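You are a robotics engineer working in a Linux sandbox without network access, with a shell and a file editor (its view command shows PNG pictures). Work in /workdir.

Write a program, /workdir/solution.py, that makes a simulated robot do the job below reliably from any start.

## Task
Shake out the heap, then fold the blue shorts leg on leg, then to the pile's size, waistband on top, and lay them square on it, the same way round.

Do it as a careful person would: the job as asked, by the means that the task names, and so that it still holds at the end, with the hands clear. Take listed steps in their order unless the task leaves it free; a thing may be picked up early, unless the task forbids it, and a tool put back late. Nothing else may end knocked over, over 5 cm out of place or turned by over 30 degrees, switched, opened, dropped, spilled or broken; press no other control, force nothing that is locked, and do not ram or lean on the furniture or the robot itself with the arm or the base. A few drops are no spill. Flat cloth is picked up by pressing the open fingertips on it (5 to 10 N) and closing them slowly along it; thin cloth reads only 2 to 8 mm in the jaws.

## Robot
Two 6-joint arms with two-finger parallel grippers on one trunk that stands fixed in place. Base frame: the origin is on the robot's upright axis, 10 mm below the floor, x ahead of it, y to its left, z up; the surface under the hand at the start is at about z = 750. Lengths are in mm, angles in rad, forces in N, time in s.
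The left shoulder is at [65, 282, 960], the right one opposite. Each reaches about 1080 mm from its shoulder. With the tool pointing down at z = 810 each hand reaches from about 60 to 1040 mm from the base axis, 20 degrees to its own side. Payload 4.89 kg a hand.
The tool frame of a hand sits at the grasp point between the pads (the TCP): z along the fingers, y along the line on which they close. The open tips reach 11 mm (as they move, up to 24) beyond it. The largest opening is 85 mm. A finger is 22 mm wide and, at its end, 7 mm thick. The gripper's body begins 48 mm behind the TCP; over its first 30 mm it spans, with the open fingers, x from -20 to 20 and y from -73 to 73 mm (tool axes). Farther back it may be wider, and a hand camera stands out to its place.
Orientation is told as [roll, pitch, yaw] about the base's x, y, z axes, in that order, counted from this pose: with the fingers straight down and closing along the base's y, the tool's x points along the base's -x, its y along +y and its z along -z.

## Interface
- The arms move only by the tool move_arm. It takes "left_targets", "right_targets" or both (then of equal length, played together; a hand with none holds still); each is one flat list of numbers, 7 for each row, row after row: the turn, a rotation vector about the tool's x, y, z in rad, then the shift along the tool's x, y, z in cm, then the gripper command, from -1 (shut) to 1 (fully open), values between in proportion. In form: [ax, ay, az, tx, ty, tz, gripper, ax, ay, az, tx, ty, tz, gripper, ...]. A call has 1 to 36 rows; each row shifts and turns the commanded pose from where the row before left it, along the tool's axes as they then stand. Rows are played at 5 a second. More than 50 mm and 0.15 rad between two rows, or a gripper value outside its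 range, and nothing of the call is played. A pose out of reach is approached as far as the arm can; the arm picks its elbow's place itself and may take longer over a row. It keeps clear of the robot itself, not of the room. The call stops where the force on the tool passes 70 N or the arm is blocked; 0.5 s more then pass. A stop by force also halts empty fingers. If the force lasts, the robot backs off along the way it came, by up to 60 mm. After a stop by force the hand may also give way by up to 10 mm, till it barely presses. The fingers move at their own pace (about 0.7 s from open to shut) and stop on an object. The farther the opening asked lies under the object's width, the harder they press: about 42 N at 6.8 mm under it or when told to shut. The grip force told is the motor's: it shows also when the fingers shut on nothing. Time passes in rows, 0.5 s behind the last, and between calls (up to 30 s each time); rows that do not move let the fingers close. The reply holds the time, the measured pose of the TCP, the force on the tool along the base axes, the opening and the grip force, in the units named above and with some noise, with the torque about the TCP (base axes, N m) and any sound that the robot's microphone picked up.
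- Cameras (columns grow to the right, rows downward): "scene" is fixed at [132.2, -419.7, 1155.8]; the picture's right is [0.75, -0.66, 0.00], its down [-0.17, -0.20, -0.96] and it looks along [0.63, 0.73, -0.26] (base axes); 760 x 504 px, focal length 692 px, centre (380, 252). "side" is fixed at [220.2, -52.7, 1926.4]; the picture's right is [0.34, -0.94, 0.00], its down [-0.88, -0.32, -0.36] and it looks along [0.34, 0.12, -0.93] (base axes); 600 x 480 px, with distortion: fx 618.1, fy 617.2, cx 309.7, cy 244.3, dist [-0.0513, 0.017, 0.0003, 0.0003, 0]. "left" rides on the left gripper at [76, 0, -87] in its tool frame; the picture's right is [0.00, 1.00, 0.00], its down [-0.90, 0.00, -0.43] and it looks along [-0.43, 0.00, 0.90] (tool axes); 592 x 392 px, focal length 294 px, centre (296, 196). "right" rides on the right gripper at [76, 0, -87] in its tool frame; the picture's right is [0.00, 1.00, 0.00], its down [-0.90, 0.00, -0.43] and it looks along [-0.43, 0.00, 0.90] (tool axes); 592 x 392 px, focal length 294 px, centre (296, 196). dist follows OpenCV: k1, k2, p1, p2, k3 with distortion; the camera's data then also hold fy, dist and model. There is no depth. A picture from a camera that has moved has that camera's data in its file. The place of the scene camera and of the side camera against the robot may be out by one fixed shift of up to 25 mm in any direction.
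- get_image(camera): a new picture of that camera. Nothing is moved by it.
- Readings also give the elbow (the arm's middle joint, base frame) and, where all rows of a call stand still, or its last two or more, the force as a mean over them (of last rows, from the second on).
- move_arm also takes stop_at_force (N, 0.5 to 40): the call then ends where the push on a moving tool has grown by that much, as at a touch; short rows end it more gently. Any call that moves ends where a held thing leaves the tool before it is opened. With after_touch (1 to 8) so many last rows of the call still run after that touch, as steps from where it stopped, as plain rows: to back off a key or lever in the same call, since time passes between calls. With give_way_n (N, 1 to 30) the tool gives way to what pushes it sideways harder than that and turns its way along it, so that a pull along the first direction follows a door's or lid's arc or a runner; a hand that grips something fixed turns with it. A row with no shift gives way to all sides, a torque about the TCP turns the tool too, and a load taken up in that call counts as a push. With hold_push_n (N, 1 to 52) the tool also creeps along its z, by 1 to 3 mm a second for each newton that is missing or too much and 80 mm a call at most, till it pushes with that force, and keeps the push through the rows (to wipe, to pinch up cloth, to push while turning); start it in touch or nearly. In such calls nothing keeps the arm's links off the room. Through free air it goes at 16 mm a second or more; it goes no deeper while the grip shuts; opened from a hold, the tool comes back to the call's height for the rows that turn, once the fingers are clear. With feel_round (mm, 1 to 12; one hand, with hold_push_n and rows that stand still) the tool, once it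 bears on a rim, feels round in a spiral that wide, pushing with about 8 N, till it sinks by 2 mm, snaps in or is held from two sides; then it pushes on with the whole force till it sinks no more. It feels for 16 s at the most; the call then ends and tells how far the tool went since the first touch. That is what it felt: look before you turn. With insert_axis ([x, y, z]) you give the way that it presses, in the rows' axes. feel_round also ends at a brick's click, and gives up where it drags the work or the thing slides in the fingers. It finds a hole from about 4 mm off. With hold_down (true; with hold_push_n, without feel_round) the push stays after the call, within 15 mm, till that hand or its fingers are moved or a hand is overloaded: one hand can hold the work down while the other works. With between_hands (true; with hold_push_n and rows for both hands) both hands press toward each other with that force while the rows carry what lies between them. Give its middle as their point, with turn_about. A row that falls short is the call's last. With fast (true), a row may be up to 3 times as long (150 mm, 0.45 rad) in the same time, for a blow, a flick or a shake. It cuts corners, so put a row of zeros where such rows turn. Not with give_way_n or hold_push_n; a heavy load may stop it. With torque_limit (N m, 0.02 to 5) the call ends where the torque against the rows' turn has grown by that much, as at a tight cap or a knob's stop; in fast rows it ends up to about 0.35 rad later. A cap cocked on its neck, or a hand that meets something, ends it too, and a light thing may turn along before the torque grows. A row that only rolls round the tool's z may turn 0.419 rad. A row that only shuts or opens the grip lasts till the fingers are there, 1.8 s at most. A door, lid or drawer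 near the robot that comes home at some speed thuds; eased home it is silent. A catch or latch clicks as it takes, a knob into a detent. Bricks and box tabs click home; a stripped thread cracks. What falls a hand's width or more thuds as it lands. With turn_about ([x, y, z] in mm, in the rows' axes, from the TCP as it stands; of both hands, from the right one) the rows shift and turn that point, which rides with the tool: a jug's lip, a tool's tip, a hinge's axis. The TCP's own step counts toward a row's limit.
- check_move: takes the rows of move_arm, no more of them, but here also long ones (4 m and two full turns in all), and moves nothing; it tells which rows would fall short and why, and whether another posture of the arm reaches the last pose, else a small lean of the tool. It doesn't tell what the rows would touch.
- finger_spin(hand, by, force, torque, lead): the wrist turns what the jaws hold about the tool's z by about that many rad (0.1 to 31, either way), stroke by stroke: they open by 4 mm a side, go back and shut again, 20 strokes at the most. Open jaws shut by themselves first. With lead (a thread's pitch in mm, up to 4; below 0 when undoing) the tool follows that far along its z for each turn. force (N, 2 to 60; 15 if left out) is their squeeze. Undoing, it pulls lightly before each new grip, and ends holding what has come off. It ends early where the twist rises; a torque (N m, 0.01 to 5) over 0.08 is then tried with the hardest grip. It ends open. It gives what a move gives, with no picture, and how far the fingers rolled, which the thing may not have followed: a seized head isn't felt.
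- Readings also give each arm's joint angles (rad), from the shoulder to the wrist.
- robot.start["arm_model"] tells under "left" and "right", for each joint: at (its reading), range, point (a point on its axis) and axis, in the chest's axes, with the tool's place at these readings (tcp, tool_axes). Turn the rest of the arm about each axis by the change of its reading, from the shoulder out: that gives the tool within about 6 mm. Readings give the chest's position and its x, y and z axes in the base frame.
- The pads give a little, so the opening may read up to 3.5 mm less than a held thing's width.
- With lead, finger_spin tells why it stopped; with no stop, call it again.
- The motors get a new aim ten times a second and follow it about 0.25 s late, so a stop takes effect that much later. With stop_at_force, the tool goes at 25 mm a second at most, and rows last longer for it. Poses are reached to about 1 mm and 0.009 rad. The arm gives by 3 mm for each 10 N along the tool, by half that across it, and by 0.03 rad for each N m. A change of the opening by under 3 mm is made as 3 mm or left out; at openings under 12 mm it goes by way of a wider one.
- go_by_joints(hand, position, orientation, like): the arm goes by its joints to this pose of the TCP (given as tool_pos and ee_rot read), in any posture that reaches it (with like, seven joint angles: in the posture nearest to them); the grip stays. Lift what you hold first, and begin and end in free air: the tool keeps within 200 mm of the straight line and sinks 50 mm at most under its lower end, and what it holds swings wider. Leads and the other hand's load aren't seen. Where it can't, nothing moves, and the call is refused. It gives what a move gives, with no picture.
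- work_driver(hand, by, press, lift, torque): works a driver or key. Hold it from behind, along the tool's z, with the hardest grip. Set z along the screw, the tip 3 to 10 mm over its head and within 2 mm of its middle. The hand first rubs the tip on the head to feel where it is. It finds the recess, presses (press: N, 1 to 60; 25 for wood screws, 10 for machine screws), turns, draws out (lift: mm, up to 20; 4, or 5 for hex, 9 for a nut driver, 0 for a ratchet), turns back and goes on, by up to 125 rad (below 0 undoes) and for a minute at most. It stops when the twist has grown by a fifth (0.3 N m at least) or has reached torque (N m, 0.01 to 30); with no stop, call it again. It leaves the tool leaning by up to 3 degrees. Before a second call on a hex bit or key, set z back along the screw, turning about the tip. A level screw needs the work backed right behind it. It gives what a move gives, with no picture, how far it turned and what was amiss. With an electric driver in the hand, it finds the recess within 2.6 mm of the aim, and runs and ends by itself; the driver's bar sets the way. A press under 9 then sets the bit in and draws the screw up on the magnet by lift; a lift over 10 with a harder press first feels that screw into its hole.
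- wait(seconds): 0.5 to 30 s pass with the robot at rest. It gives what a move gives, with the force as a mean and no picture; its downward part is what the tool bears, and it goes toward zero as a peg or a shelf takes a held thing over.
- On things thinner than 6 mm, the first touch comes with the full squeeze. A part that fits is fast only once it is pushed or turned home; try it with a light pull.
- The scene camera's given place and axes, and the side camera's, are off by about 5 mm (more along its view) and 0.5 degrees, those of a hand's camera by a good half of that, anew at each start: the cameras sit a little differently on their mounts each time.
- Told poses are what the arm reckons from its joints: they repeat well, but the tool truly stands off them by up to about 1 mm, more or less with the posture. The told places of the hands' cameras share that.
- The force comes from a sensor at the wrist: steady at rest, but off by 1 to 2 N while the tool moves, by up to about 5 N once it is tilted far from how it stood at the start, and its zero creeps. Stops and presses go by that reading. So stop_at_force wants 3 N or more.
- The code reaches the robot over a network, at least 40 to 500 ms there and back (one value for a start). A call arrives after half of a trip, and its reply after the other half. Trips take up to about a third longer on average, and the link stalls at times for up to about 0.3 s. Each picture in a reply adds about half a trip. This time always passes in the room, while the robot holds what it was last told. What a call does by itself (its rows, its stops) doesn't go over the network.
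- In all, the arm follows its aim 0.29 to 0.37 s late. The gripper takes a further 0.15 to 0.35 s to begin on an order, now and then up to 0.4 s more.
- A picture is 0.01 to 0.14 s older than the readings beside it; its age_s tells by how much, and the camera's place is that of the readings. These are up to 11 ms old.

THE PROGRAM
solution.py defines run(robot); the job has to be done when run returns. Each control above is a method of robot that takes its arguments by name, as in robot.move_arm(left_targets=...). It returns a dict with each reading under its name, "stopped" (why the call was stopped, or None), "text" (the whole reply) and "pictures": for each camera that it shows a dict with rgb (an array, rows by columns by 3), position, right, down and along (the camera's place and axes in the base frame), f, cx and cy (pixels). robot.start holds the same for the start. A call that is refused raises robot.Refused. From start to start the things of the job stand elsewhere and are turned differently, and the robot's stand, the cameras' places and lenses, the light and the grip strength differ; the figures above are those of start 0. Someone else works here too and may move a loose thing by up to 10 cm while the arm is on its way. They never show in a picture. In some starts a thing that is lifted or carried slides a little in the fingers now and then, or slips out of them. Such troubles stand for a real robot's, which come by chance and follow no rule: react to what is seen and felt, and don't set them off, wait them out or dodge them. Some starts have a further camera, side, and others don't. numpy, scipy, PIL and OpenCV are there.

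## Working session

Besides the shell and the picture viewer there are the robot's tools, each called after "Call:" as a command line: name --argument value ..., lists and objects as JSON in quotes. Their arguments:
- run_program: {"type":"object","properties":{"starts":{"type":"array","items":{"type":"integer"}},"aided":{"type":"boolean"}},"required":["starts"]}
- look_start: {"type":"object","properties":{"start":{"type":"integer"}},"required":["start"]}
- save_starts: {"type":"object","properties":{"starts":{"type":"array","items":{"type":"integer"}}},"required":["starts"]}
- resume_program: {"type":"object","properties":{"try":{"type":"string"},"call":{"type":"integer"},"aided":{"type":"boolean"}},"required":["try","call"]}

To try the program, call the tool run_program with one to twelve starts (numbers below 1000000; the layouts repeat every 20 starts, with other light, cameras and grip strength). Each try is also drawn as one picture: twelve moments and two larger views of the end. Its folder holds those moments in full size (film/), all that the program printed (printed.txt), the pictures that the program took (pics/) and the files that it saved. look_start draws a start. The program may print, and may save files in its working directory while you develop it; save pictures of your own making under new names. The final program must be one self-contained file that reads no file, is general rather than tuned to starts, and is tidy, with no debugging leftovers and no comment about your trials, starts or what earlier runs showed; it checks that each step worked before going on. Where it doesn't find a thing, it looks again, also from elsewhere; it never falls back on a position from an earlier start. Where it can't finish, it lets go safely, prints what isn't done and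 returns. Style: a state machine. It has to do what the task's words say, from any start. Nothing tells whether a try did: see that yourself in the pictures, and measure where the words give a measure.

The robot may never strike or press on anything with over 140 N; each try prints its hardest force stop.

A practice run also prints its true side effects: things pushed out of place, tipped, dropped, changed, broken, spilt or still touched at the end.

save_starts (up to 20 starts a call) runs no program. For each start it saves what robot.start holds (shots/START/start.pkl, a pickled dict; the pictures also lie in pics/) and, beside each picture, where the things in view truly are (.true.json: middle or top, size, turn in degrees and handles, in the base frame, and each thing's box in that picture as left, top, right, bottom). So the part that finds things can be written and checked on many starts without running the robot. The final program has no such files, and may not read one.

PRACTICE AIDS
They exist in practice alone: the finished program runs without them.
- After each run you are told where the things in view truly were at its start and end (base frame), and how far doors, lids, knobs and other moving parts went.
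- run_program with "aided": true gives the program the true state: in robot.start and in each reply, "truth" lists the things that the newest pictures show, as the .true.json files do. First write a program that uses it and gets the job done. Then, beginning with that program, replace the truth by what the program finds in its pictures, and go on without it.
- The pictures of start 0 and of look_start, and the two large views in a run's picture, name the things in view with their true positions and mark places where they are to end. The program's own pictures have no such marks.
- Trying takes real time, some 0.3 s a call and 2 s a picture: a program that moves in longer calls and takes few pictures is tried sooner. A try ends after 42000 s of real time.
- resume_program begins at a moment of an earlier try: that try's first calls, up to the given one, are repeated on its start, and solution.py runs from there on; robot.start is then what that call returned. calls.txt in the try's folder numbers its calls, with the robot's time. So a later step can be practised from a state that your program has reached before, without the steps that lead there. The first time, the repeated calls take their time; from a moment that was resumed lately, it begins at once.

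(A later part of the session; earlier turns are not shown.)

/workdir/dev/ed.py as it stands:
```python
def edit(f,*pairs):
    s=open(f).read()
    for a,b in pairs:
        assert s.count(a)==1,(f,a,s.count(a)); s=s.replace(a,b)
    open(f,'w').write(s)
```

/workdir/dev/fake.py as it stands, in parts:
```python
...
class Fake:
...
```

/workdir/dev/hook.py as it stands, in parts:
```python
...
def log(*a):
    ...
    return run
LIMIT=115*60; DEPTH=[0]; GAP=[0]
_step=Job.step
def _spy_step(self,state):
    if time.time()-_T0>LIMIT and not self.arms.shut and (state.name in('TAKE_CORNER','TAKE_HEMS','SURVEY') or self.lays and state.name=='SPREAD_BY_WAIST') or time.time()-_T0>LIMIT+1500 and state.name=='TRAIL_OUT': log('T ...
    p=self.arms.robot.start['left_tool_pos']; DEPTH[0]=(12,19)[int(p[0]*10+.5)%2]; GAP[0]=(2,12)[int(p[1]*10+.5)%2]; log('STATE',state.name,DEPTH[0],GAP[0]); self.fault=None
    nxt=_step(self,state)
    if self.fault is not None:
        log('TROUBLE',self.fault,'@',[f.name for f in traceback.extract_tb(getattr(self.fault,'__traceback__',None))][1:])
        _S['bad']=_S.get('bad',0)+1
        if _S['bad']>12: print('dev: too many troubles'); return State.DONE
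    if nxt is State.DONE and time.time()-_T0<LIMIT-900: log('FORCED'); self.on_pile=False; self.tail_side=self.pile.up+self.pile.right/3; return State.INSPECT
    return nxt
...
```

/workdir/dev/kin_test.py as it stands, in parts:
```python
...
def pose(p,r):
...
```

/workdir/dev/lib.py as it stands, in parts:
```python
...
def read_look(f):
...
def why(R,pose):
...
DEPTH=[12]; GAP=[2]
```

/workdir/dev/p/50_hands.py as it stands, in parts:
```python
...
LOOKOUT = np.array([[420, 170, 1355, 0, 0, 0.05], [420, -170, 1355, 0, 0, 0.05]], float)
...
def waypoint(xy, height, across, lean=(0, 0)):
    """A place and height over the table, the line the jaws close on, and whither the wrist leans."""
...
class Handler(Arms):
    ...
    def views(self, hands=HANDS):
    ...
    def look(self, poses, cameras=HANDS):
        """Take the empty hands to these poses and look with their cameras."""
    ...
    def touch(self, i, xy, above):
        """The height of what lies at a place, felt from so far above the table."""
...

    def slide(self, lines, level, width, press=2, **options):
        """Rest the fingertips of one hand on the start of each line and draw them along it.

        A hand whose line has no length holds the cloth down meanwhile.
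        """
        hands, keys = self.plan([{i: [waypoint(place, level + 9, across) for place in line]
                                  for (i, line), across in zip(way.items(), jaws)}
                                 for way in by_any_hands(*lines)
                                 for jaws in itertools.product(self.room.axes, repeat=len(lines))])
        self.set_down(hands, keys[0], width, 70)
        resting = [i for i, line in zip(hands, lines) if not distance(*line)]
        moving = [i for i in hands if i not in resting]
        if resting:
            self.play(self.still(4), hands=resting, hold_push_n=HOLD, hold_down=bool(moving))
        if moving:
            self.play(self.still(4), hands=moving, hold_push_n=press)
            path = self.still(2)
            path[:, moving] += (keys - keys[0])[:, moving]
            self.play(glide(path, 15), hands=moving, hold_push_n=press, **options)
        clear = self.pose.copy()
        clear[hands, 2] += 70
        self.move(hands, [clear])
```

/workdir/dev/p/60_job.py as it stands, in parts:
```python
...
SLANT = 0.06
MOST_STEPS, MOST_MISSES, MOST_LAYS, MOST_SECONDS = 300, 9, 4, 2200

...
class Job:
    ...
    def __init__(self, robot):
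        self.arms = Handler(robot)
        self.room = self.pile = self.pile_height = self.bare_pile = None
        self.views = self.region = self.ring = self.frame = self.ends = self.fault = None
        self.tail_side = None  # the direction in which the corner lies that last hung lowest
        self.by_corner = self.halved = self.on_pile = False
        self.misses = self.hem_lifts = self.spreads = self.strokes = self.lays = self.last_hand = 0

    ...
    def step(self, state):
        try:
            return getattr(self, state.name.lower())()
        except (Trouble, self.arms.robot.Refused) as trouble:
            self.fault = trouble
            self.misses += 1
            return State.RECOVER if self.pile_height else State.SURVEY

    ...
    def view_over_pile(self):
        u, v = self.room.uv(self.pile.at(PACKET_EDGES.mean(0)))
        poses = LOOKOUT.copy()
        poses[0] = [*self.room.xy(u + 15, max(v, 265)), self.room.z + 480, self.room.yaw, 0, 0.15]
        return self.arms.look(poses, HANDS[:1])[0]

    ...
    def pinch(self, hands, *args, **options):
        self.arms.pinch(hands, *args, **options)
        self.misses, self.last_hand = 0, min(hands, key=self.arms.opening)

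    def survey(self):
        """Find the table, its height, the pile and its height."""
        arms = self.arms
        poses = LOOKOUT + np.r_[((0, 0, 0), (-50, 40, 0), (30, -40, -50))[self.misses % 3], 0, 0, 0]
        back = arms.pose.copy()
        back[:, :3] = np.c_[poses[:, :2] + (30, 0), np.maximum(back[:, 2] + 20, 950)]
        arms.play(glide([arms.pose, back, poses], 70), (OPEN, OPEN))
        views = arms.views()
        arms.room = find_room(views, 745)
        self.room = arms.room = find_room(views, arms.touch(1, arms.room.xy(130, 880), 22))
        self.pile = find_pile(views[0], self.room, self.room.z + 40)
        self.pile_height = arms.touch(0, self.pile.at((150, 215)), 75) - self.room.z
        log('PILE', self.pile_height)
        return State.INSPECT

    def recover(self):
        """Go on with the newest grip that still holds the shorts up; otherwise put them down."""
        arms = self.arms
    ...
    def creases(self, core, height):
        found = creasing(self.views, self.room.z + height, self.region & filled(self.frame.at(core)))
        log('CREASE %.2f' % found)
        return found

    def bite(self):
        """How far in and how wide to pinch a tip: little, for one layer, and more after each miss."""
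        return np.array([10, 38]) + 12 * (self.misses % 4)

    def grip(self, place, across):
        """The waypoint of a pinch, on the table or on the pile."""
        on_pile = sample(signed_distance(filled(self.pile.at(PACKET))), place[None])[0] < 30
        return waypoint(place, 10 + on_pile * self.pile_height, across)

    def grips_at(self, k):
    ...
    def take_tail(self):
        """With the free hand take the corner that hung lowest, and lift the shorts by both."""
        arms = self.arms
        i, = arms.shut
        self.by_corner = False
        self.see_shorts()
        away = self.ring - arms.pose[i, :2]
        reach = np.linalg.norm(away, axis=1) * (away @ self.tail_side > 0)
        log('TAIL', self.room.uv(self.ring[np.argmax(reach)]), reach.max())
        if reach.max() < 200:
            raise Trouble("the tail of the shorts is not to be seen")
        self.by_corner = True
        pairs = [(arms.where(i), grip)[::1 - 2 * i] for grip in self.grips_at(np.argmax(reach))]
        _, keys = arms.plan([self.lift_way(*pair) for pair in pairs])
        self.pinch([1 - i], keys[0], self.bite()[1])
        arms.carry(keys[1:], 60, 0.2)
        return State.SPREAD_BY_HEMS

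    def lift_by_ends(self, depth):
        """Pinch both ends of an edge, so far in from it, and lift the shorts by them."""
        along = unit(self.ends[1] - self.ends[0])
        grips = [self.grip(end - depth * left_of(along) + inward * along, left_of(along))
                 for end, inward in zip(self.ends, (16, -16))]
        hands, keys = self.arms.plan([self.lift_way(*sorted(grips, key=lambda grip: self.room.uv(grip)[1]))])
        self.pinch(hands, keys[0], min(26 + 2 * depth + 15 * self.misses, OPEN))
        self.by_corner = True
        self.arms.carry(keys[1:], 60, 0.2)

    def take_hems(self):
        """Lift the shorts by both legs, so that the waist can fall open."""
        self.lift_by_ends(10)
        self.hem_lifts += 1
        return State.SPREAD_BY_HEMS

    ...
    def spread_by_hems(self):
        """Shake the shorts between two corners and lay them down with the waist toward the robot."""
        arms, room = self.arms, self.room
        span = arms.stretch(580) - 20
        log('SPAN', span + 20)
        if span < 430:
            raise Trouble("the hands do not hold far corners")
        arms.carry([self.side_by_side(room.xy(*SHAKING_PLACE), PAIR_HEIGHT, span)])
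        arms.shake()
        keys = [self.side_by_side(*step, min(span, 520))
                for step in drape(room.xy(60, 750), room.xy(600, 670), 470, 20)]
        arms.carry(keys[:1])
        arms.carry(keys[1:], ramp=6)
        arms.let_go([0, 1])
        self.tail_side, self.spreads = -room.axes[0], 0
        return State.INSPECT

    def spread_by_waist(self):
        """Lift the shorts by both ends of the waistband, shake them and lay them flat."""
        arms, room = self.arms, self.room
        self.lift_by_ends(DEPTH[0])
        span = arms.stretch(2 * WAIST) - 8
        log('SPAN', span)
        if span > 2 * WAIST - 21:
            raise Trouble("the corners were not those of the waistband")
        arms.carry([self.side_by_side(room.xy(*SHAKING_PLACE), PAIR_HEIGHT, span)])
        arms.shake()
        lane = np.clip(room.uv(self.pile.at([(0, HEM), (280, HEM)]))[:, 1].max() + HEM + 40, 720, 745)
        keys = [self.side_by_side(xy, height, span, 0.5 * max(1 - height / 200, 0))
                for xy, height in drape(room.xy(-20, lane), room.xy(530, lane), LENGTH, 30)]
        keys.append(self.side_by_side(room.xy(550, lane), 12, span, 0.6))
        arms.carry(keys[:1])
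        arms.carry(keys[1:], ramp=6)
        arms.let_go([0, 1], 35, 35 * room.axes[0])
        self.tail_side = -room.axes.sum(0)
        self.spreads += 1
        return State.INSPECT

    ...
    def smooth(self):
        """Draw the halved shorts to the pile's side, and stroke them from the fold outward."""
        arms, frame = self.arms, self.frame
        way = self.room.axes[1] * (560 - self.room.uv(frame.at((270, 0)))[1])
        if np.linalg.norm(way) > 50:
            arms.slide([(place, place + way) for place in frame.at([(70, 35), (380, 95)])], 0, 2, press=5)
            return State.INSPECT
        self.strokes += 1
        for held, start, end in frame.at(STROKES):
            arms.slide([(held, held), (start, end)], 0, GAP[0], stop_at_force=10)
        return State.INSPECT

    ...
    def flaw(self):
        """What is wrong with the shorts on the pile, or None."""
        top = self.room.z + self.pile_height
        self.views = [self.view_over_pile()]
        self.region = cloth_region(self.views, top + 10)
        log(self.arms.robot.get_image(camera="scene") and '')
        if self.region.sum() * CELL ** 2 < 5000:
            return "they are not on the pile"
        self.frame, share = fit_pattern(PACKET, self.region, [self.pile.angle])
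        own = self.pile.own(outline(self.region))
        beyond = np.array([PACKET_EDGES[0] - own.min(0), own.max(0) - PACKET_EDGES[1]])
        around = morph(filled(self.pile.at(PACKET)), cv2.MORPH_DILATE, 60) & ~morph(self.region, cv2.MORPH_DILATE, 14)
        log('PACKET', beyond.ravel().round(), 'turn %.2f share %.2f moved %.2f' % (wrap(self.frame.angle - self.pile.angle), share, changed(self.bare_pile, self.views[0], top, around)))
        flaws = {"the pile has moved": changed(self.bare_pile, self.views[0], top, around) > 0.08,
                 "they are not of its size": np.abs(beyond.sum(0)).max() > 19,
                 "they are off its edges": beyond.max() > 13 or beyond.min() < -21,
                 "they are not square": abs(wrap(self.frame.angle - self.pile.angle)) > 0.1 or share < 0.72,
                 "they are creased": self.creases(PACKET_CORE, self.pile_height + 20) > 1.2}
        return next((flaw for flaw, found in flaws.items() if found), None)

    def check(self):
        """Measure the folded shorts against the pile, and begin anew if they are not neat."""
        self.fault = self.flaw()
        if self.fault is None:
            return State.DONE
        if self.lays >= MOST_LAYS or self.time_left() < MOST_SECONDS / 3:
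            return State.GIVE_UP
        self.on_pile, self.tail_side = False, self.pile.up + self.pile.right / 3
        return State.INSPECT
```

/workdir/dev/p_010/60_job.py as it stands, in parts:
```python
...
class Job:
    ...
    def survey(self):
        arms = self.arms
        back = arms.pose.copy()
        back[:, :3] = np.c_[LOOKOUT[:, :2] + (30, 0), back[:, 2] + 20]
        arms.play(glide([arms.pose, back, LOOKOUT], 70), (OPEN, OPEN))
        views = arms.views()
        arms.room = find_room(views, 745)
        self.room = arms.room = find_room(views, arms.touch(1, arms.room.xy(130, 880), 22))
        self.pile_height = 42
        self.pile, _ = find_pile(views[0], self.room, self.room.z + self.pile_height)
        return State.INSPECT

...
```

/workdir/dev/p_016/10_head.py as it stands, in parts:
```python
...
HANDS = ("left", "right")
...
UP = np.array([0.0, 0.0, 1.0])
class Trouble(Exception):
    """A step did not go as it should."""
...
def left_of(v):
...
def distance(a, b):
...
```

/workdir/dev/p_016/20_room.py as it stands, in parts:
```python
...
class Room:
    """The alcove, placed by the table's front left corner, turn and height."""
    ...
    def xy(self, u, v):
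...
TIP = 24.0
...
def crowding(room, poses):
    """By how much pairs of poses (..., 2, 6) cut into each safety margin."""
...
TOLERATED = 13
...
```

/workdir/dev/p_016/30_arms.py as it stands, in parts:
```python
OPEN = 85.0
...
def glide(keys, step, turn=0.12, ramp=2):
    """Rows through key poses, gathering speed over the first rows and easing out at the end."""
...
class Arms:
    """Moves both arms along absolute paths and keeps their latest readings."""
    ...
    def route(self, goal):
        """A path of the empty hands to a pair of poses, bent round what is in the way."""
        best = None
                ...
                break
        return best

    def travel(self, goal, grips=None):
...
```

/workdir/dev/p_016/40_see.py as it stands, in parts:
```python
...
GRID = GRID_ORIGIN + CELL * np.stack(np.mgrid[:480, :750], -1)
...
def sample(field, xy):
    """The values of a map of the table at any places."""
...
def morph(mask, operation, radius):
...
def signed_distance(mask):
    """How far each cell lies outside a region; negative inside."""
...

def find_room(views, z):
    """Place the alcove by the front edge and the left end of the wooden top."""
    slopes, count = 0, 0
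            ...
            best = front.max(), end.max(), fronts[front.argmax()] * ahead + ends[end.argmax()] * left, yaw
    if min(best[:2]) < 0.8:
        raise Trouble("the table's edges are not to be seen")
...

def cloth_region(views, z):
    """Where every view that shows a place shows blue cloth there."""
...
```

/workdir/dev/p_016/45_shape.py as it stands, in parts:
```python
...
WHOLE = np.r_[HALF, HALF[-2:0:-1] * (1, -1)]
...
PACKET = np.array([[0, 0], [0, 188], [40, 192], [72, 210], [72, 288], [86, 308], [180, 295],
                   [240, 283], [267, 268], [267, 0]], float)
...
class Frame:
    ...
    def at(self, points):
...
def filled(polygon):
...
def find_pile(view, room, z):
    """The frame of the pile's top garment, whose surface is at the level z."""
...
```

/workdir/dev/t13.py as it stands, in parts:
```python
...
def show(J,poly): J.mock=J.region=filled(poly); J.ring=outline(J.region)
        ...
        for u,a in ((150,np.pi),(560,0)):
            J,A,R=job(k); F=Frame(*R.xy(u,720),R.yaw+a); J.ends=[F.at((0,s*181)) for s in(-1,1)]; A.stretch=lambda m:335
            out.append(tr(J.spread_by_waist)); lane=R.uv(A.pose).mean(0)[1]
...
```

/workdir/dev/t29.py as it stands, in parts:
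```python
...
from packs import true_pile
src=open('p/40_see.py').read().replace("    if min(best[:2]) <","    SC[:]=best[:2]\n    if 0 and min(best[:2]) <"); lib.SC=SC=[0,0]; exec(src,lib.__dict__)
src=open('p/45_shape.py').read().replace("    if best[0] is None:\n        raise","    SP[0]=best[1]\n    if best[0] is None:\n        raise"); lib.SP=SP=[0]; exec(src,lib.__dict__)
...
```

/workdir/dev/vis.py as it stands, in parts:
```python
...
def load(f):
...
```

```bash
cd /workdir/dev; cat > /tmp/e.py <<'EOF'
from ed import edit
edit('p/60_job.py',
('''MOST_STEPS, MOST_MISSES''','''# A pinch keeps this far from the pile's rim, where it would push the top garment along.
OFF_RIM = 40
MOST_STEPS, MOST_MISSES'''),
('''        self.by_corner = self.halved = self.on_pile = False
''','''        self.by_corner = self.doubled = self.halved = self.on_pile = False
'''),
('''            self.fault = trouble
            self.misses += 1
''','''            print(f"Trying again at {self.arms.reading['time']:.0f} s: {trouble}.")
            self.fault = trouble
            self.misses += 1
'''),
('''        poses[0] = [*self.room.xy(u + 15, max(v, 265)), self.room.z + 480, self.room.yaw, 0, 0.15]
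''','''        place = self.room.xy(u + 15 - 25 * (self.misses % 2), max(v, 265) + 30 * (self.misses % 3))
        poses[0] = [*place, self.room.z + 480, self.room.yaw, 0, 0.15]
'''),
('''        self.misses, self.last_hand = 0, min(hands, key=self.arms.opening)
''','''        self.misses, self.doubled, self.last_hand = 0, False, min(hands, key=self.arms.opening)
'''),
('''((0, 0, 0), (-50, 40, 0), (30, -40, -50))[self.misses % 3]''','''((-35, 0, 0), (-55, 40, 0), (10, -40, 0))[self.misses % 3]'''),
('''        self.pile = find_pile(views[0], self.room, self.room.z + 40)
        self.pile_height = arms.touch(0, self.pile.at((150, 215)), 75) - self.room.z
''','''        pile = find_pile(views[0], self.room, self.room.z + 40)
        top = arms.touch(0, pile.at((150, 215)), 75)
        self.pile = find_pile(arms.look(LOOKOUT, HANDS[:1])[0], self.room, top)
        if distance(self.pile.origin, pile.origin) > 25:
            raise Trouble("the pile was moved before it was felt")
        self.pile_height = top - self.room.z
'''),
('''        """How far in and how wide to pinch a tip: little, for one layer, and more after each miss."""
        return np.array([10, 38]) + 12 * (self.misses % 4)
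''','''        """How far in and how wide to pinch a tip: more after a miss, less after catching two layers."""
        return (10, 38) + np.array([6, 12]) * (self.misses % 4 - 2 * self.doubled)
'''),
('''        on_pile = sample(signed_distance(filled(self.pile.at(PACKET))), place[None])[0] < 30
        return waypoint(place, 10 + on_pile * self.pile_height, across)
''','''        rim = signed_distance(filled(self.pile.at(PACKET)))
        cloth = morph(self.region, cv2.MORPH_ERODE, 8)
        if abs(sample(rim, place[None])[0]) < OFF_RIM and cloth.any():
            cost = distance(GRID[cloth], place) + 10 * np.maximum(OFF_RIM - np.abs(rim[cloth]), 0)
            place = GRID[cloth][np.argmin(cost)]
        on_pile = sample(rim, place[None])[0] < 30
        return waypoint(place, 10 + on_pile * self.pile_height, across)
'''),
('''        if reach.max() < 200:
            raise''','''        if reach.max() < 200:
            self.doubled = True
            raise'''),
('''        if span < 430:
            raise''','''        if span < 430:
            self.doubled = True
            raise'''),
('''    def lift_by_ends(self, depth):
        """Pinch both ends of an edge, so far in from it, and lift the shorts by them."""''','''    def lift_by_ends(self):
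        """Pinch both ends of an edge, and lift the shorts by them."""'''),
('end - depth * left_of(along)','end - 11 * left_of(along)'),
('min(26 + 2 * depth + 15 * self.misses, OPEN)','min(49 + 15 * self.misses, OPEN)'),
('self.lift_by_ends(10)','self.lift_by_ends()'),
('self.lift_by_ends(DEPTH[0])','self.lift_by_ends()'),
('], 0, 2, press=5)','], press=5)'),
('], 0, GAP[0], stop_at_force=10)','], stop_at_force=10)'),
('share < 0.72,','share < 0.78,'),
('''        self.on_pile, self.tail_side = False, self.pile.up + self.pile.right / 3
''','''        print(f"Folding the shorts anew: {self.fault}.")
        self.on_pile, self.tail_side = False, self.pile.up + self.pile.right / 3
'''),
)
edit('p/50_hands.py',('def slide(self, lines, level, width, press=2, **options):','def slide(self, lines, level=0, width=12, press=2, **options):'))
edit('p/40_see.py',('min(best[:2]) < 0.8','min(best[:2]) < 1.2'))
EOF
PYTHONPATH=. python3 /tmp/e.py; grep -n "log(" p/*.py | grep -v np.log
cat > t30.py <<'EOF'
from lib import *
L=pickle.load(open('/workdir/dev/layouts.pkl','rb'))
for k in range(20):
    R=Room(*L[k][0]); st=pickle.load(open(f'/workdir/shots/{k}/start.pkl','rb'))
    class Rb: start=st
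    A=Arms(Rb); out=[]
    for sh in ((0,0,0),(-35, 0, 0), (-55, 40, 0), (10, -40, 0)):
        poses=LOOKOUT+np.r_[sh,0,0,0]; back=A.pose.copy(); back[:, :3] = np.c_[poses[:, :2] + (30, 0), np.maximum(back[:, 2] + 20, 950)]
        P=glide([A.pose,back,poses],30); c=crowding(R,P).max(-1)
        out.append((int(c[0]),int(c[3:].max()),why(R,poses)[:1],why(R,P[3+c[3:].argmax()])[:1]))
    print(k,*out)
EOF
python3 t30.py
```

```text
p/60_job.py:127:        log('FIT %.2f a%.2f g%d,%d' % (share, cover, gaps.min(), gaps.max()), self.room.uv(self.frame.origin), wrap(self.frame.angle - self.room.yaw))
p/60_job.py:154:        log('PILE', self.pile_height)
p/60_job.py:214:        log('CREASE %.2f' % found)
p/60_job.py:298:        log('TAIL', self.room.uv(self.ring[np.argmax(reach)]), reach.max())
p/60_job.py:336:        log('SPAN', span + 20)
p/60_job.py:355:        log('SPAN', span)
p/60_job.py:424:        log('LEAN', lean)
p/60_job.py:450:        log(self.arms.robot.get_image(camera="scene") and '')
p/60_job.py:457:        log('PACKET', beyond.ravel().round(), 'turn %.2f share %.2f moved %.2f' % (wrap(self.frame.angle - self.pile.angle), share, changed(self.bare_pile, self.views[0], top, around)))
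0 (25, 0, [], []) (25, 0, [], []) (24, 0, [], []) (25, 0, [], [])
1 (0, 2, [], [('L room 8', 2)]) (0, 10, [], [('L room 8', 10)]) (0, 9, [('L room 16', 4)], [('L room 8', 9)]) (0, 0, [], [])
2 (0, 0, [], []) (0, 0, [], []) (0, 0, [], []) (0, 0, [], [])
3 (0, 0, [], []) (0, 0, [], []) (0, 0, [], []) (0, 0, [], [])
4 (0, 0, [], []) (0, 0, [], []) (0, 0, [], []) (0, 0, [], [])
5 (4, 0, [], []) (4, 0, [], []) (3, 0, [], []) (6, 0, [], [])
6 (0, 0, [], []) (0, 0, [], []) (0, 0, [], []) (0, 0, [], [])
7 (0, 0, [], []) (0, 0, [], []) (0, 0, [], []) (0, 0, [], [])
8 (17, 0, [], []) (17, 0, [], []) (17, 0, [], []) (17, 0, [], [])
9 (0, 0, [], []) (0, 0, [], []) (0, 0, [], []) (0, 0, [], [])
10 (28, 0, [], []) (29, 0, [], []) (29, 0, [], []) (30, 0, [], [])
11 (19, 0, [], []) (19, 0, [], []) (18, 0, [], []) (20, 0, [], [])
12 (0, 0, [], []) (0, 0, [], []) (0, 0, [], []) (0, 0, [], [])
13 (0, 0, [], []) (0, 0, [], []) (0, 0, [], []) (0, 0, [], [])
14 (2, 0, [], []) (1, 0, [], []) (0, 0, [], []) (4, 0, [], [])
15 (0, 0, [], []) (0, 0, [], []) (0, 0, [], []) (0, 0, [], [])
16 (0, 0, [], []) (0, 0, [], []) (0, 0, [], []) (0, 0, [], [])
17 (0, 0, [], []) (0, 0, [], []) (0, 0, [], []) (0, 0, [], [])
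18 (0, 0, [], []) (0, 0, [], []) (0, 0, [], []) (0, 0, [], [])
19 (0, 0, [], []) (0, 0, [], []) (0, 0, [], []) (0, 0, [], [])
```

```bash
cd /workdir/dev; cat > /tmp/e.py <<'EOF'
from ed import edit
edit('p/60_job.py',
('np.c_[poses[:, :2] + (30, 0),','np.c_[LOOKOUT[:, :2] + (30, 0),'),
('* (self.misses % 4 - 2 * self.doubled)','* np.clip(self.misses - 2 * self.doubled, -1, 3)'),
('''        found = creasing(self.views, self.room.z + height, self.region & filled(self.frame.at(core)))
        log('CREASE %.2f' % found)
        return found
''','''        return creasing(self.views, self.room.z + height, self.region & filled(self.frame.at(core)))
'''),
)
edit('hook.py',
('''LIMIT=115*60; DEPTH=[0]; GAP=[0]
''','''LIMIT=115*60
_creasing=creasing
def creasing(*a):
    c=_creasing(*a); log('CREASE %.2f'%c); return c
'''),
('''p=self.arms.robot.start['left_tool_pos']; DEPTH[0]=(12,19)[int(p[0]*10+.5)%2]; GAP[0]=(2,12)[int(p[1]*10+.5)%2]; log('STATE',state.name,DEPTH[0],GAP[0])''','''log('STATE',state.name,11,12)'''))
EOF
PYTHONPATH=. python3 /tmp/e.py
cat > final.py <<'EOF'
"""builds the final solution.py from the parts, without the log lines"""
import glob,re
parts=[''.join(l for l in open(f) if not l.lstrip().startswith('log(')).strip('\n') for f in sorted(glob.glob('/workdir/dev/p/*.py'))]
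open('/workdir/solution.py','w').write('\n\n\n'.join(parts)+'\n')
EOF
python3 final.py; cd ..; python3 -m pyflakes solution.py 2>&1 | head; awk 'length>112' solution.py; wc solution.py
python3 dev/fake.py 121 $(ls runs/014_start121/look01.pkl) $(ls runs/014_start121/look{02,03,04,05,07,08,17,18,20,21,22,23}.pkl)
```

```text
python3.13: No module named pyflakes
        return np.r_[place - TIP * turn.apply(UP), yaw, (Rotation.from_rotvec(-yaw * UP) * turn).as_rotvec()[:2]]
        if worst > TOLERATED or np.abs(eased[0, [i for i in hands if i not in self.shut], 5]).max(initial=0) > 0.85:
        around = morph(filled(self.pile.at(PACKET)), cv2.MORPH_DILATE, 60) & ~morph(self.region, cv2.MORPH_DILATE, 14)
 1274  7323 60436 solution.py
Trying again at 3 s: the table's edges are not to be seen.
Trying again at 4 s: the table's edges are not to be seen.Traceback (most recent call last):
  File "/workdir/dev/fake.py", line 39, in <module>
    G={}; exec(compile(open('/workdir/solution.py').read(),'/workdir/solution.py','exec'),G); f=Fake(int(st),pics if looks else None); G['run'](f); print(st,'t',round(f.t))
                                                                                                                                       ~~~~~~~~^^^
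  File "/workdir/solution.py", line 1274, in run
    Job(robot).run()
    ~~~~~~~~~~~~~~^^
  File "/workdir/solution.py", line 888, in run
    state = self.step(state)
  File "/workdir/solution.py", line 900, in step
    return getattr(self, state.name.lower())()
           ~~~~~~~~~~~~~~~~~~~~~~~~~~~~~~~~~^^
  File "/workdir/solution.py", line 978, in inspect
    self.see_shorts()
    ~~~~~~~~~~~~~~~^^
  File "/workdir/solution.py", line 914, in see_shorts
    self.views = self.arms.look(LOOKOUT + np.r_[shift, 0, 0, 0])
                 ~~~~~~~~~~~~~~^^^^^^^^^^^^^^^^^^^^^^^^^^^^^^^^^
  File "/workdir/solution.py", line 632, in look
    return self.views([hand for hand, free in zip(HANDS, empty) if free and hand in cameras])
           ~~~~~~~~~~^^^^^^^^^^^^^^^^^^^^^^^^^^^^^^^^^^^^^^^^^^^^^^^^^^^^^^^^^^^^^^^^^^^^^^^^
  File "/workdir/solution.py", line 624, in views
    return [View(self.robot.get_image(camera=hand)["pictures"][hand], hand, poses) for hand in hands]
                 ~~~~~~~~~~~~~~~~~~~~^^^^^^^^^^^^^
  File "/workdir/dev/fake.py", line 28, in get_image
    if s.pics: return dict(pictures={camera:s.pics(s,camera)})
                                            ~~~~~~^^^^^^^^^^
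  File "/workdir/dev/fake.py", line 37, in pics
    d=pickle.load(open('/workdir/'+looks[min(max(getattr(s,'k',0),0),len(looks)-1)],'rb')); v=d['views'][camera=='right']; v['rgb']=cv2.imdecode(v['png'],1); return v
                                                                                              ~~~~~~~~~~^^^^^^^^^^^^^^^^^
IndexError: list index out of range
```

```bash
cd /workdir/dev; (OMP_NUM_THREADS=1 python3 t13.py touch,trail,waist,hems,smooth,pile 0 1 2 3 4 5 6 7 8 9 > /tmp/a.txt 2>&1 & OMP_NUM_THREADS=1 python3 t13.py touch,trail,waist,hems,smooth,pile 10 11 12 13 14 15 16 17 18 19 > /tmp/b.txt 2>&1; wait); cat /tmp/a.txt /tmp/b.txt
```

```text
Traceback (most recent call last):
  File "/workdir/dev/t13.py", line 38, in <module>
    out.append(tr(J.spread_by_waist)); lane=R.uv(A.pose).mean(0)[1]
               ~~^^^^^^^^^^^^^^^^^^^
  File "/workdir/dev/t13.py", line 14, in tr
    try: fn(); return 'ok'
         ~~^^
  File "/workdir/dev/p/60_job.py", line 351, in spread_by_waist
    self.lift_by_ends()
    ~~~~~~~~~~~~~~~~~^^
  File "/workdir/dev/p/60_job.py", line 310, in lift_by_ends
    grips = [self.grip(end - 11 * left_of(along) + inward * along, left_of(along))
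             ~~~~~~~~~^^^^^^^^^^^^^^^^^^^^^^^^^^^^^^^^^^^^^^^^^^^^^^^^^^^^^^^^^^^^
  File "/workdir/dev/p/60_job.py", line 222, in grip
    cloth = morph(self.region, cv2.MORPH_ERODE, 8)
  File "/workdir/dev/p/40_see.py", line 27, in morph
    return cv2.morphologyEx(mask.astype(np.uint8), operation, disc(radius)) > 0
                            ^^^^^^^^^^^
AttributeError: 'NoneType' object has no attribute 'astype'
Traceback (most recent call last):
  File "/workdir/dev/t13.py", line 38, in <module>
    out.append(tr(J.spread_by_waist)); lane=R.uv(A.pose).mean(0)[1]
               ~~^^^^^^^^^^^^^^^^^^^
  File "/workdir/dev/t13.py", line 14, in tr
    try: fn(); return 'ok'
         ~~^^
  File "/workdir/dev/p/60_job.py", line 351, in spread_by_waist
    self.lift_by_ends()
    ~~~~~~~~~~~~~~~~~^^
  File "/workdir/dev/p/60_job.py", line 310, in lift_by_ends
    grips = [self.grip(end - 11 * left_of(along) + inward * along, left_of(along))
             ~~~~~~~~~^^^^^^^^^^^^^^^^^^^^^^^^^^^^^^^^^^^^^^^^^^^^^^^^^^^^^^^^^^^^
  File "/workdir/dev/p/60_job.py", line 222, in grip
    cloth = morph(self.region, cv2.MORPH_ERODE, 8)
  File "/workdir/dev/p/40_see.py", line 27, in morph
    return cv2.morphologyEx(mask.astype(np.uint8), operation, disc(radius)) > 0
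                            ^^^^^^^^^^^
AttributeError: 'NoneType' object has no attribute 'astype'
```

```bash
cd /workdir/dev; cat t28.py | head -30; cat t29.py | head -30; cat > t31.py <<'EOF'
from lib import *
import lib
src=open('p/40_see.py').read(); a=src.index('def find_room'); b=src.index('def cloth_region')
exec(src[a:b].replace('    if min(best[:2]) < 1.2:','    return best\n    if 0:'))
L=pickle.load(open('/workdir/dev/layouts.pkl','rb'))
for f in sorted(glob.glob('../runs/01[0-6]_start*/look01.pkl'),key=lambda f:int(f.split('start')[1].split('/')[0])%20):
    st=int(f.split('start')[1].split('/')[0]); d=read_look(f); b=find_room(d['V'],745); R=Room(*L[st%20][0])
    print(st%20,st,'%.2f %.2f'%b[:2],(b[2]-R.corner).round(),'%.3f'%(b[3]-R.yaw),'front x@y0 %d'%(R.corner[0]+R.corner[1]*np.tan(R.yaw)),end=' | ' )
EOF
python3 t31.py
```

```text
"""feasibility of the diagonal shortcut, of take_hems and of the waist grips on saved looks"""
from lib import *
import fake,traceback
from packs import true_pile
out=[]
for p,b,c,y,z,T in pickle.load(open('hemlooks.pkl','rb'))[int(sys.argv[1])::2]:
    reg=np.unpackbits(b)[:480*750].reshape(480,750)>0; R=Room(c,y,z); ring=outline(reg)
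    w=find_waistband(ring,reg); e=w or find_hems(ring,-R.axes[0])
    if not e: continue
    J=Job(fake.Fake(0)); J.room=J.arms.room=R; A=J.arms; A.play(glide([A.pose,LOOKOUT],40),(85,85)); J.pile=true_pile(int(p.split('start')[1].split('/')[0])); J.pile_height=41; J.ends=e
    try: J.lift_by_ends(19 if w else 10); r='ok'
    except Trouble as x: r=traceback.extract_tb(x.__traceback__)[-1].name+str(R.uv(np.array(e)).round().ravel())
    out.append(('W' if w else 'H')+(r if r=='ok' else p.split('start')[1]+r))
print(*out)
"""margins of find_room / find_pile on all first looks"""
from lib import *
import lib,re
from packs import true_pile
src=open('p/40_see.py').read().replace("    if min(best[:2]) <","    SC[:]=best[:2]\n    if 0 and min(best[:2]) <"); lib.SC=SC=[0,0]; exec(src,lib.__dict__)
src=open('p/45_shape.py').read().replace("    if best[0] is None:\n        raise","    SP[0]=best[1]\n    if best[0] is None:\n        raise"); lib.SP=SP=[0]; exec(src,lib.__dict__)
L=pickle.load(open('layouts.pkl','rb')); rows=[]
for f in sorted(glob.glob('/workdir/runs/01[0-9]_start*/look01.pkl'))[int(sys.argv[1])::2]:
    st=int(re.search(r'start(\d+)',f).group(1)); d=read_look(f)
    try: z=pickle.load(open(f.replace('look01','look03'),'rb'))['room'][2]
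    except Exception: continue
    R0=Room(*L[st%20][0]); R=lib.find_room(d['V'],z); P=lib.find_pile(d['V'][0],R,z+40); G=true_pile(st)
    rows.append((st,*SC,distance(R.corner,R0.corner),100*(R.yaw-R0.yaw),SP[0],distance(P.at((133,154)),G.at((133,154))),*[np.median(v.rgb[50:200,200:400].sum(-1))/3 for v in d['V']]))
np.save('/tmp/r%s.npy'%sys.argv[1],rows)
0 120 4.00 3.33 [1. 7.] 0.004 front x@y0 252 | 0 80 4.00 3.39 [5. 2.] -0.008 front x@y0 252 | 0 140 4.00 3.45 [ 1. -4.] 0.008 front x@y0 252 | 0 60 4.00 3.57 [  3. -12.] 0.000 front x@y0 252 | 1 121 4.00 3.32 [ 3. 10.] -0.008 front x@y0 270 | 1 101 4.00 3.31 [9. 7.] -0.016 front x@y0 270 | 1 61 4.00 2.84 [ -1. -14.] 0.000 front x@y0 270 | 1 81 4.00 3.26 [ 4. -1.] -0.004 front x@y0 270 | 1 141 4.00 3.33 [  1. -11.] 0.004 front x@y0 270 | 2 122 4.00 3.46 [ 2. -2.] 0.000 front x@y0 259 | 2 82 3.94 3.47 [ 1. -6.] 0.000 front x@y0 259 | 2 62 3.85 3.46 [-0.  2.] 0.000 front x@y0 259 | 3 63 3.99 3.13 [19.  5.] -0.020 front x@y0 250 | 3 123 4.00 3.20 [  4. -12.] -0.008 front x@y0 250 | 3 83 3.98 3.20 [  1. -13.] 0.004 front x@y0 250 | 3 3 4.00 3.13 [8. 0.] -0.012 front x@y0 250 | 4 64 3.69 2.76 [ 2. -1.] -0.004 front x@y0 248 | 4 84 3.83 3.13 [-7. -3.] 0.008 front x@y0 248 | 4 124 3.86 3.20 [-13. -11.] 0.016 front x@y0 248 | 5 85 4.00 3.62 [  7. -20.] 0.000 front x@y0 246 | 5 125 4.00 3.29 [ 7. -3.] -0.004 front x@y0 246 | 5 65 4.00 3.61 [ 4. -9.] 0.004 front x@y0 246 | 6 146 3.93 3.14 [17.  5.] -0.020 front x@y0 226 | 6 66 4.00 3.37 [5. 0.] -0.008 front x@y0 226 | 6 86 3.97 3.40 [ 2. -0.] 0.000 front x@y0 226 | 6 126 3.68 3.23 [8. 7.] -0.012 front x@y0 226 | 7 67 3.99 3.12 [-6.  6.] 0.004 front x@y0 273 | 7 87 4.00 3.07 [10.  6.] -0.020 front x@y0 273 | 7 127 4.00 2.72 [ 4. -8.] -0.012 front x@y0 273 | 8 88 3.96 3.73 [-2. -7.]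 0.020 front x@y0 254 | 8 68 4.00 3.68 [ -3. -20.] 0.016 front x@y0 254 | 8 128 3.99 3.66 [-2. -1.] 0.004 front x@y0 254 | 9 69 4.00 3.07 [  3. -10.] 0.000 front x@y0 277 | 9 89 4.00 3.13 [-13. -15.] 0.020 front x@y0 277 | 9 149 4.00 3.06 [ -1. -12.] 0.000 front x@y0 277 | 9 129 4.00 3.13 [ -4. -12.] 0.012 front x@y0 277 | 10 90 3.42 3.19 [10. -3.] -0.012 front x@y0 228 | 10 70 3.62 3.25 [3. 5.] -0.004 front x@y0 228 | 10 130 3.36 2.91 [17. -3.] -0.020 front x@y0 228 | 11 71 4.00 3.65 [-7.  8.] 0.004 front x@y0 273 | 11 131 4.00 3.80 [  1. -11.] 0.004 front x@y0 273 | 11 91 4.00 3.27 [-5.  4.] 0.008 front x@y0 273 | 11 111 4.00 3.75 [-4. -6.] 0.008 front x@y0 273 | 12 52 4.00 3.39 [0. 0.] 0.000 front x@y0 258 | 12 132 3.93 3.44 [-6.  6.] 0.008 front x@y0 258 | 12 72 3.95 3.38 [ -4. -19.] 0.012 front x@y0 258 | 12 92 3.85 3.53 [-10.  -5.] 0.016 front x@y0 258 | 13 133 0.96 3.40 [-2.  0.] 0.000 front x@y0 218 | 13 73 1.20 3.40 [ 0. -2.] 0.000 front x@y0 218 | 13 93 2.42 3.40 [ -2. -10.] 0.000 front x@y0 218 | 13 53 1.99 3.33 [-2.  2.] 0.000 front x@y0 218 | 14 134 3.27 3.13 [ -5. -23.] 0.016 front x@y0 230 | 14 54 3.50 3.19 [-0.  2.] 0.000 front x@y0 230 | 14 74 3.84 3.22 [  5. -15.] -0.004 front x@y0 230 | 15 95 3.57 3.40 [ 3. -2.] -0.008 front x@y0 218 | 15 75 3.17 3.40 [ 7. -2.] -0.008 front x@y0 218 | 15 55 4.00 3.45 [ 2. -9.] -0.004 front x@y0 218 | 15 115 1.81 3.40 [3. 6.] -0.008 front x@y0 218 | 15 135 2.35 3.40 [ 3. 12.] -0.008 front x@y0 218 | 16 76 4.00 3.53 [0. 1.] -0.004 front x@y0 224 | 16 56 4.00 3.40 [0. 2.] 0.000 front x@y0 224 | 16 136 4.00 3.39 [2. 2.] 0.000 front x@y0 224 | 17 137 4.00 3.13 [-7. -1.] 0.008 front x@y0 259 | 17 57 3.96 2.99 [ 4. -7.] -0.004 front x@y0 259 | 17 77 3.98 3.03 [ 6. -8.] -0.004 front x@y0 259 | 17 97 3.98 3.04 [-9.  5.] 0.008 front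 x@y0 259 | 18 138 3.85 3.27 [-5. -4.] 0.008 front x@y0 238 | 18 58 3.55 3.18 [0. 0.] 0.000 front x@y0 238 | 18 78 3.74 3.09 [14.  6.] -0.012 front x@y0 238 | 19 139 3.99 2.50 [-14.  12.] 0.016 front x@y0 230 | 19 79 4.00 3.33 [-14.   4.] 0.016 front x@y0 230 | 19 59 3.66 2.99 [ 2. -4.] 0.000 front x@y0 230 | 19 99 3.95 3.25 [-1. -5.] 0.004 front x@y0 230 | 
```

```bash
cd /workdir/dev; cat > /tmp/e.py <<'EOF'
from ed import edit
edit('fake.py',("v=d['views'][camera=='right'];","s.poses=d['poses']; v=d['views'][min(int(camera=='right'),len(d['views'])-1)];"),
("f=Fake(int(st),pics if looks else None);","f=Fake(int(st),pics if looks else None); G['View']=lambda p,h,q,V=G['View']:V(p,h,getattr(f,'poses',q));"))
edit('t13.py',("J.ends=[F.at((0,s*181)) for s in(-1,1)];","J.ends=[F.at((0,s*181)) for s in(-1,1)]; show(J,F.at(WHOLE));"))
edit('p/30_arms.py',('''        return np.r_[place - TIP * turn.apply(UP), yaw, (Rotation.from_rotvec(-yaw * UP) * turn).as_rotvec()[:2]]
''','''        lean = (Rotation.from_rotvec(-yaw * UP) * turn).as_rotvec()[:2]
        return np.r_[place - TIP * turn.apply(UP), yaw, lean]
'''))
edit('p/50_hands.py',('''        if worst > TOLERATED or np.abs(eased[0, [i for i in hands if i not in self.shut], 5]).max(initial=0) > 0.85:
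''','''        pinching = [i for i in hands if i not in self.shut]
        if worst > TOLERATED or np.abs(eased[0, pinching, 5]).max(initial=0) > 0.85:
'''))
edit('p/60_job.py',('''        around = morph(filled(self.pile.at(PACKET)), cv2.MORPH_DILATE, 60) & ~morph(self.region, cv2.MORPH_DILATE, 14)
''','''        around = morph(filled(self.pile.at(PACKET)), cv2.MORPH_DILATE, 60)
        around &= ~morph(self.region, cv2.MORPH_DILATE, 14)
'''))
EOF
PYTHONPATH=. python3 /tmp/e.py; python3 final.py; cd ..
python3 dev/fake.py 121 runs/014_start121/look01.pkl $(ls runs/014_start121/look{01,02,03,04,05,07,08,17,18,20,21,22,23}.pkl); grep -E "STATE|LOOK|TROUB" runs/014_start121/log.txt | awk '{printf "%s ",$2}'
cd dev; (OMP_NUM_THREADS=1 python3 t13.py touch,trail,waist,hems,smooth,pile 0 1 2 3 4 5 6 7 8 9 > /tmp/a.txt 2>&1 & OMP_NUM_THREADS=1 python3 t13.py touch,trail,waist,hems,smooth,pile 10 11 12 13 14 15 16 17 18 19 > /tmp/b.txt 2>&1; wait); echo; cat /tmp/a.txt /tmp/b.txt
```

```text
Folding the shorts anew: they are not of its size.
Trying again at 322 s: the arms have no room for the move.
Trying again at 336 s: the arms have no room for the move.
Trying again at 351 s: the arms have no room for the move.
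Trying again at 381 s: the arms have no room for the move.
Trying again at 396 s: the arms have no room for the move.
Trying again at 410 s: the arms have no room for the move.
Trying again at 440 s: the arms have no room for the move.
Trying again at 455 s: the arms have no room for the move.
Trying again at 469 s: the arms have no room for the move.
Trying again at 499 s: the arms have no room for the move.
Trying again at 514 s: the arms have no room for the move.
Trying again at 529 s: the arms have no room for the move.
Trying again at 559 s: the arms have no room for the move.
Trying again at 573 s: the arms have no room for the move.
Trying again at 588 s: the arms have no room for the move.
Trying again at 618 s: the arms have no room for the move.
Trying again at 632 s: the arms have no room for the move.
Trying again at 647 s: the arms have no room for the move.
Trying again at 677 s: the arms have no room for the move.
Trying again at 692 s: the arms have no room for the move.
Trying again at 706 s: the arms have no room for the move.
Trying again at 736 s: the arms have no room for the move.
Trying again at 751 s: the arms have no room for the move.
Trying again at 765 s: the arms have no room for the move.
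Trying again at 795 s: the arms have no room for the move.
Trying again at 810 s: the arms have no room for the move.
Trying again at 825 s: the arms have no room for the move.
Trying again at 855 s: the arms have no room for the move.
Trying again at 869 s: the arms have no room for the move.
Trying again at 884 s: the arms have no room for the move.
Trying again at 914 s: the arms have no room for the move.
Trying again at 928 s: the arms have no room for the move.
Trying again at 943 s: the arms have no room for the move.
Trying again at 973 s: the arms have no room for the move.
Trying again at 988 s: the arms have no room for the move.
Trying again at 1002 s: the arms have no room for the move.
Trying again at 1032 s: the arms have no room for the move.
Trying again at 1047 s: the arms have no room for the move.
Trying again at 1061 s: the arms have no room for the move.
Trying again at 1091 s: the arms have no room for the move.
Trying again at 1106 s: the arms have no room for the move.
Trying again at 1121 s: the arms have no room for the move.
Trying again at 1151 s: the arms have no room for the move.
Trying again at 1165 s: the arms have no room for the move.
Trying again at 1180 s: the arms have no room for the move.
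Trying again at 1210 s: the arms have no room for the move.
Trying again at 1224 s: the arms have no room for the move.
Trying again at 1239 s: the arms have no room for the move.
Trying again at 1269 s: the arms have no room for the move.
Trying again at 1284 s: the arms have no room for the move.
Trying again at 1298 s: the arms have no room for the move.
Trying again at 1328 s: the arms have no room for the move.
Trying again at 1343 s: the arms have no room for the move.
Trying again at 1357 s: the arms have no room for the move.
Trying again at 1387 s: the arms have no room for the move.
Trying again at 1402 s: the arms have no room for the move.
Trying again at 1417 s: the arms have no room for the move.
Trying again at 1447 s: the arms have no room for the move.
Trying again at 1461 s: the arms have no room for the move.
Trying again at 1476 s: the arms have no room for the move.
Trying again at 1506 s: the arms have no room for the move.
Trying again at 1520 s: the arms have no room for the move.
Trying again at 1535 s: the arms have no room for the move.
Trying again at 1565 s: the arms have no room for the move.
Trying again at 1580 s: the arms have no room for the move.
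Trying again at 1594 s: the arms have no room for the move.
Trying again at 1624 s: the arms have no room for the move.
Trying again at 1639 s: the arms have no room for the move.
Trying again at 1653 s: the arms have no room for the move.
Trying again at 1683 s: the arms have no room for the move.
Trying again at 1698 s: the arms have no room for the move.
Trying again at 1713 s: the arms have no room for the move.
Trying again at 1743 s: the arms have no room for the move.
Trying again at 1757 s: the arms have no room for the move.
Not done: the shorts are not held by two corners. The last trouble: the arms have no room for the move.
121 t 1778
SURVEY 1 INSPECT 2 TAKE_CORNER TRAIL_OUT INSPECT 3 TAKE_CORNER TRAIL_OUT TAKE_TAIL 4 SPREAD_BY_HEMS INSPECT 5 TAKE_CORNER TRAIL_OUT TAKE_TAIL 6 SPREAD_BY_HEMS INSPECT 7 SPREAD_BY_WAIST INSPECT 8 FOLD_LEGS INSPECT 9 SMOOTH INSPECT 10 SMOOTH INSPECT 11 SMOOTH INSPECT 12 TAKE_CORNER TRAIL_OUT INSPECT 13 TAKE_CORNER TRAIL_OUT TAKE_TAIL 14 SPREAD_BY_HEMS INSPECT 15 SPREAD_BY_WAIST INSPECT 16 FOLD_LEGS INSPECT 17 SMOOTH INSPECT 18 SMOOTH INSPECT 19 SMOOTH INSPECT 20 FOLD_ONTO_PILE 21 22 PAT_DOWN CHECK 23 they INSPECT 24 
0 ok ok ok ok ok ok ok ok ok ok ok ok 745 ok ok ok ok
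1 ok ok ok ok ok ok ok ok ok ok ok ok 745 ok ok ok ok
2 ok ok ok ok ok ok ok ok ok ok ok ok 745 ok ok ok ok
3 ok ok ok ok ok ok ok ok ok ok ok ok 745 ok ok ok ok
4 ok ok ok ok ok ok ok ok ok ok ok ok 721 ok ok ok ok
5 ok ok ok ok ok ok ok ok ok ok ok ok 730 ok ok ok ok
6 ok ok ok ok ok ok ok ok ok ok ok ok 731 ok ok ok ok
7 ok ok ok ok ok ok ok ok ok ok ok ok 745 take_hems/lift_by_ends/plan ok ok ok
8 ok ok ok ok ok ok ok ok ok ok ok ok 745 ok ok ok ok
9 ok ok ok ok ok ok ok ok ok ok ok ok 744 ok ok ok ok
10 ok ok ok ok ok ok ok ok ok ok ok ok 720 ok ok ok ok
11 ok ok ok ok ok ok ok ok ok ok ok ok 743 ok ok ok ok
12 ok ok ok ok ok ok ok ok ok ok ok ok 745 ok ok ok ok
13 ok ok ok ok ok ok ok ok ok ok ok ok 745 ok ok ok ok
14 ok ok ok ok ok ok ok ok ok ok ok ok 728 ok ok ok ok
15 ok ok ok ok ok ok ok ok ok ok ok ok 720 ok ok ok ok
16 ok ok ok ok ok ok ok ok ok ok ok ok 745 ok ok ok ok
17 ok ok ok ok ok ok ok ok ok ok ok ok 720 ok ok ok ok
18 ok ok ok ok ok ok ok ok ok ok ok ok 745 ok ok ok ok
19 ok ok ok ok ok ok ok ok ok ok ok ok 724 ok ok ok ok
```

```bash
cd /workdir; cp -r dev/p dev/p_017; cp solution.py dev/solution_017.py; grep -n "log(" solution.py | grep -v np.log; tail -5 solution.py
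```

```text
        return State.INSPECT


def run(robot):
    Job(robot).run()
```

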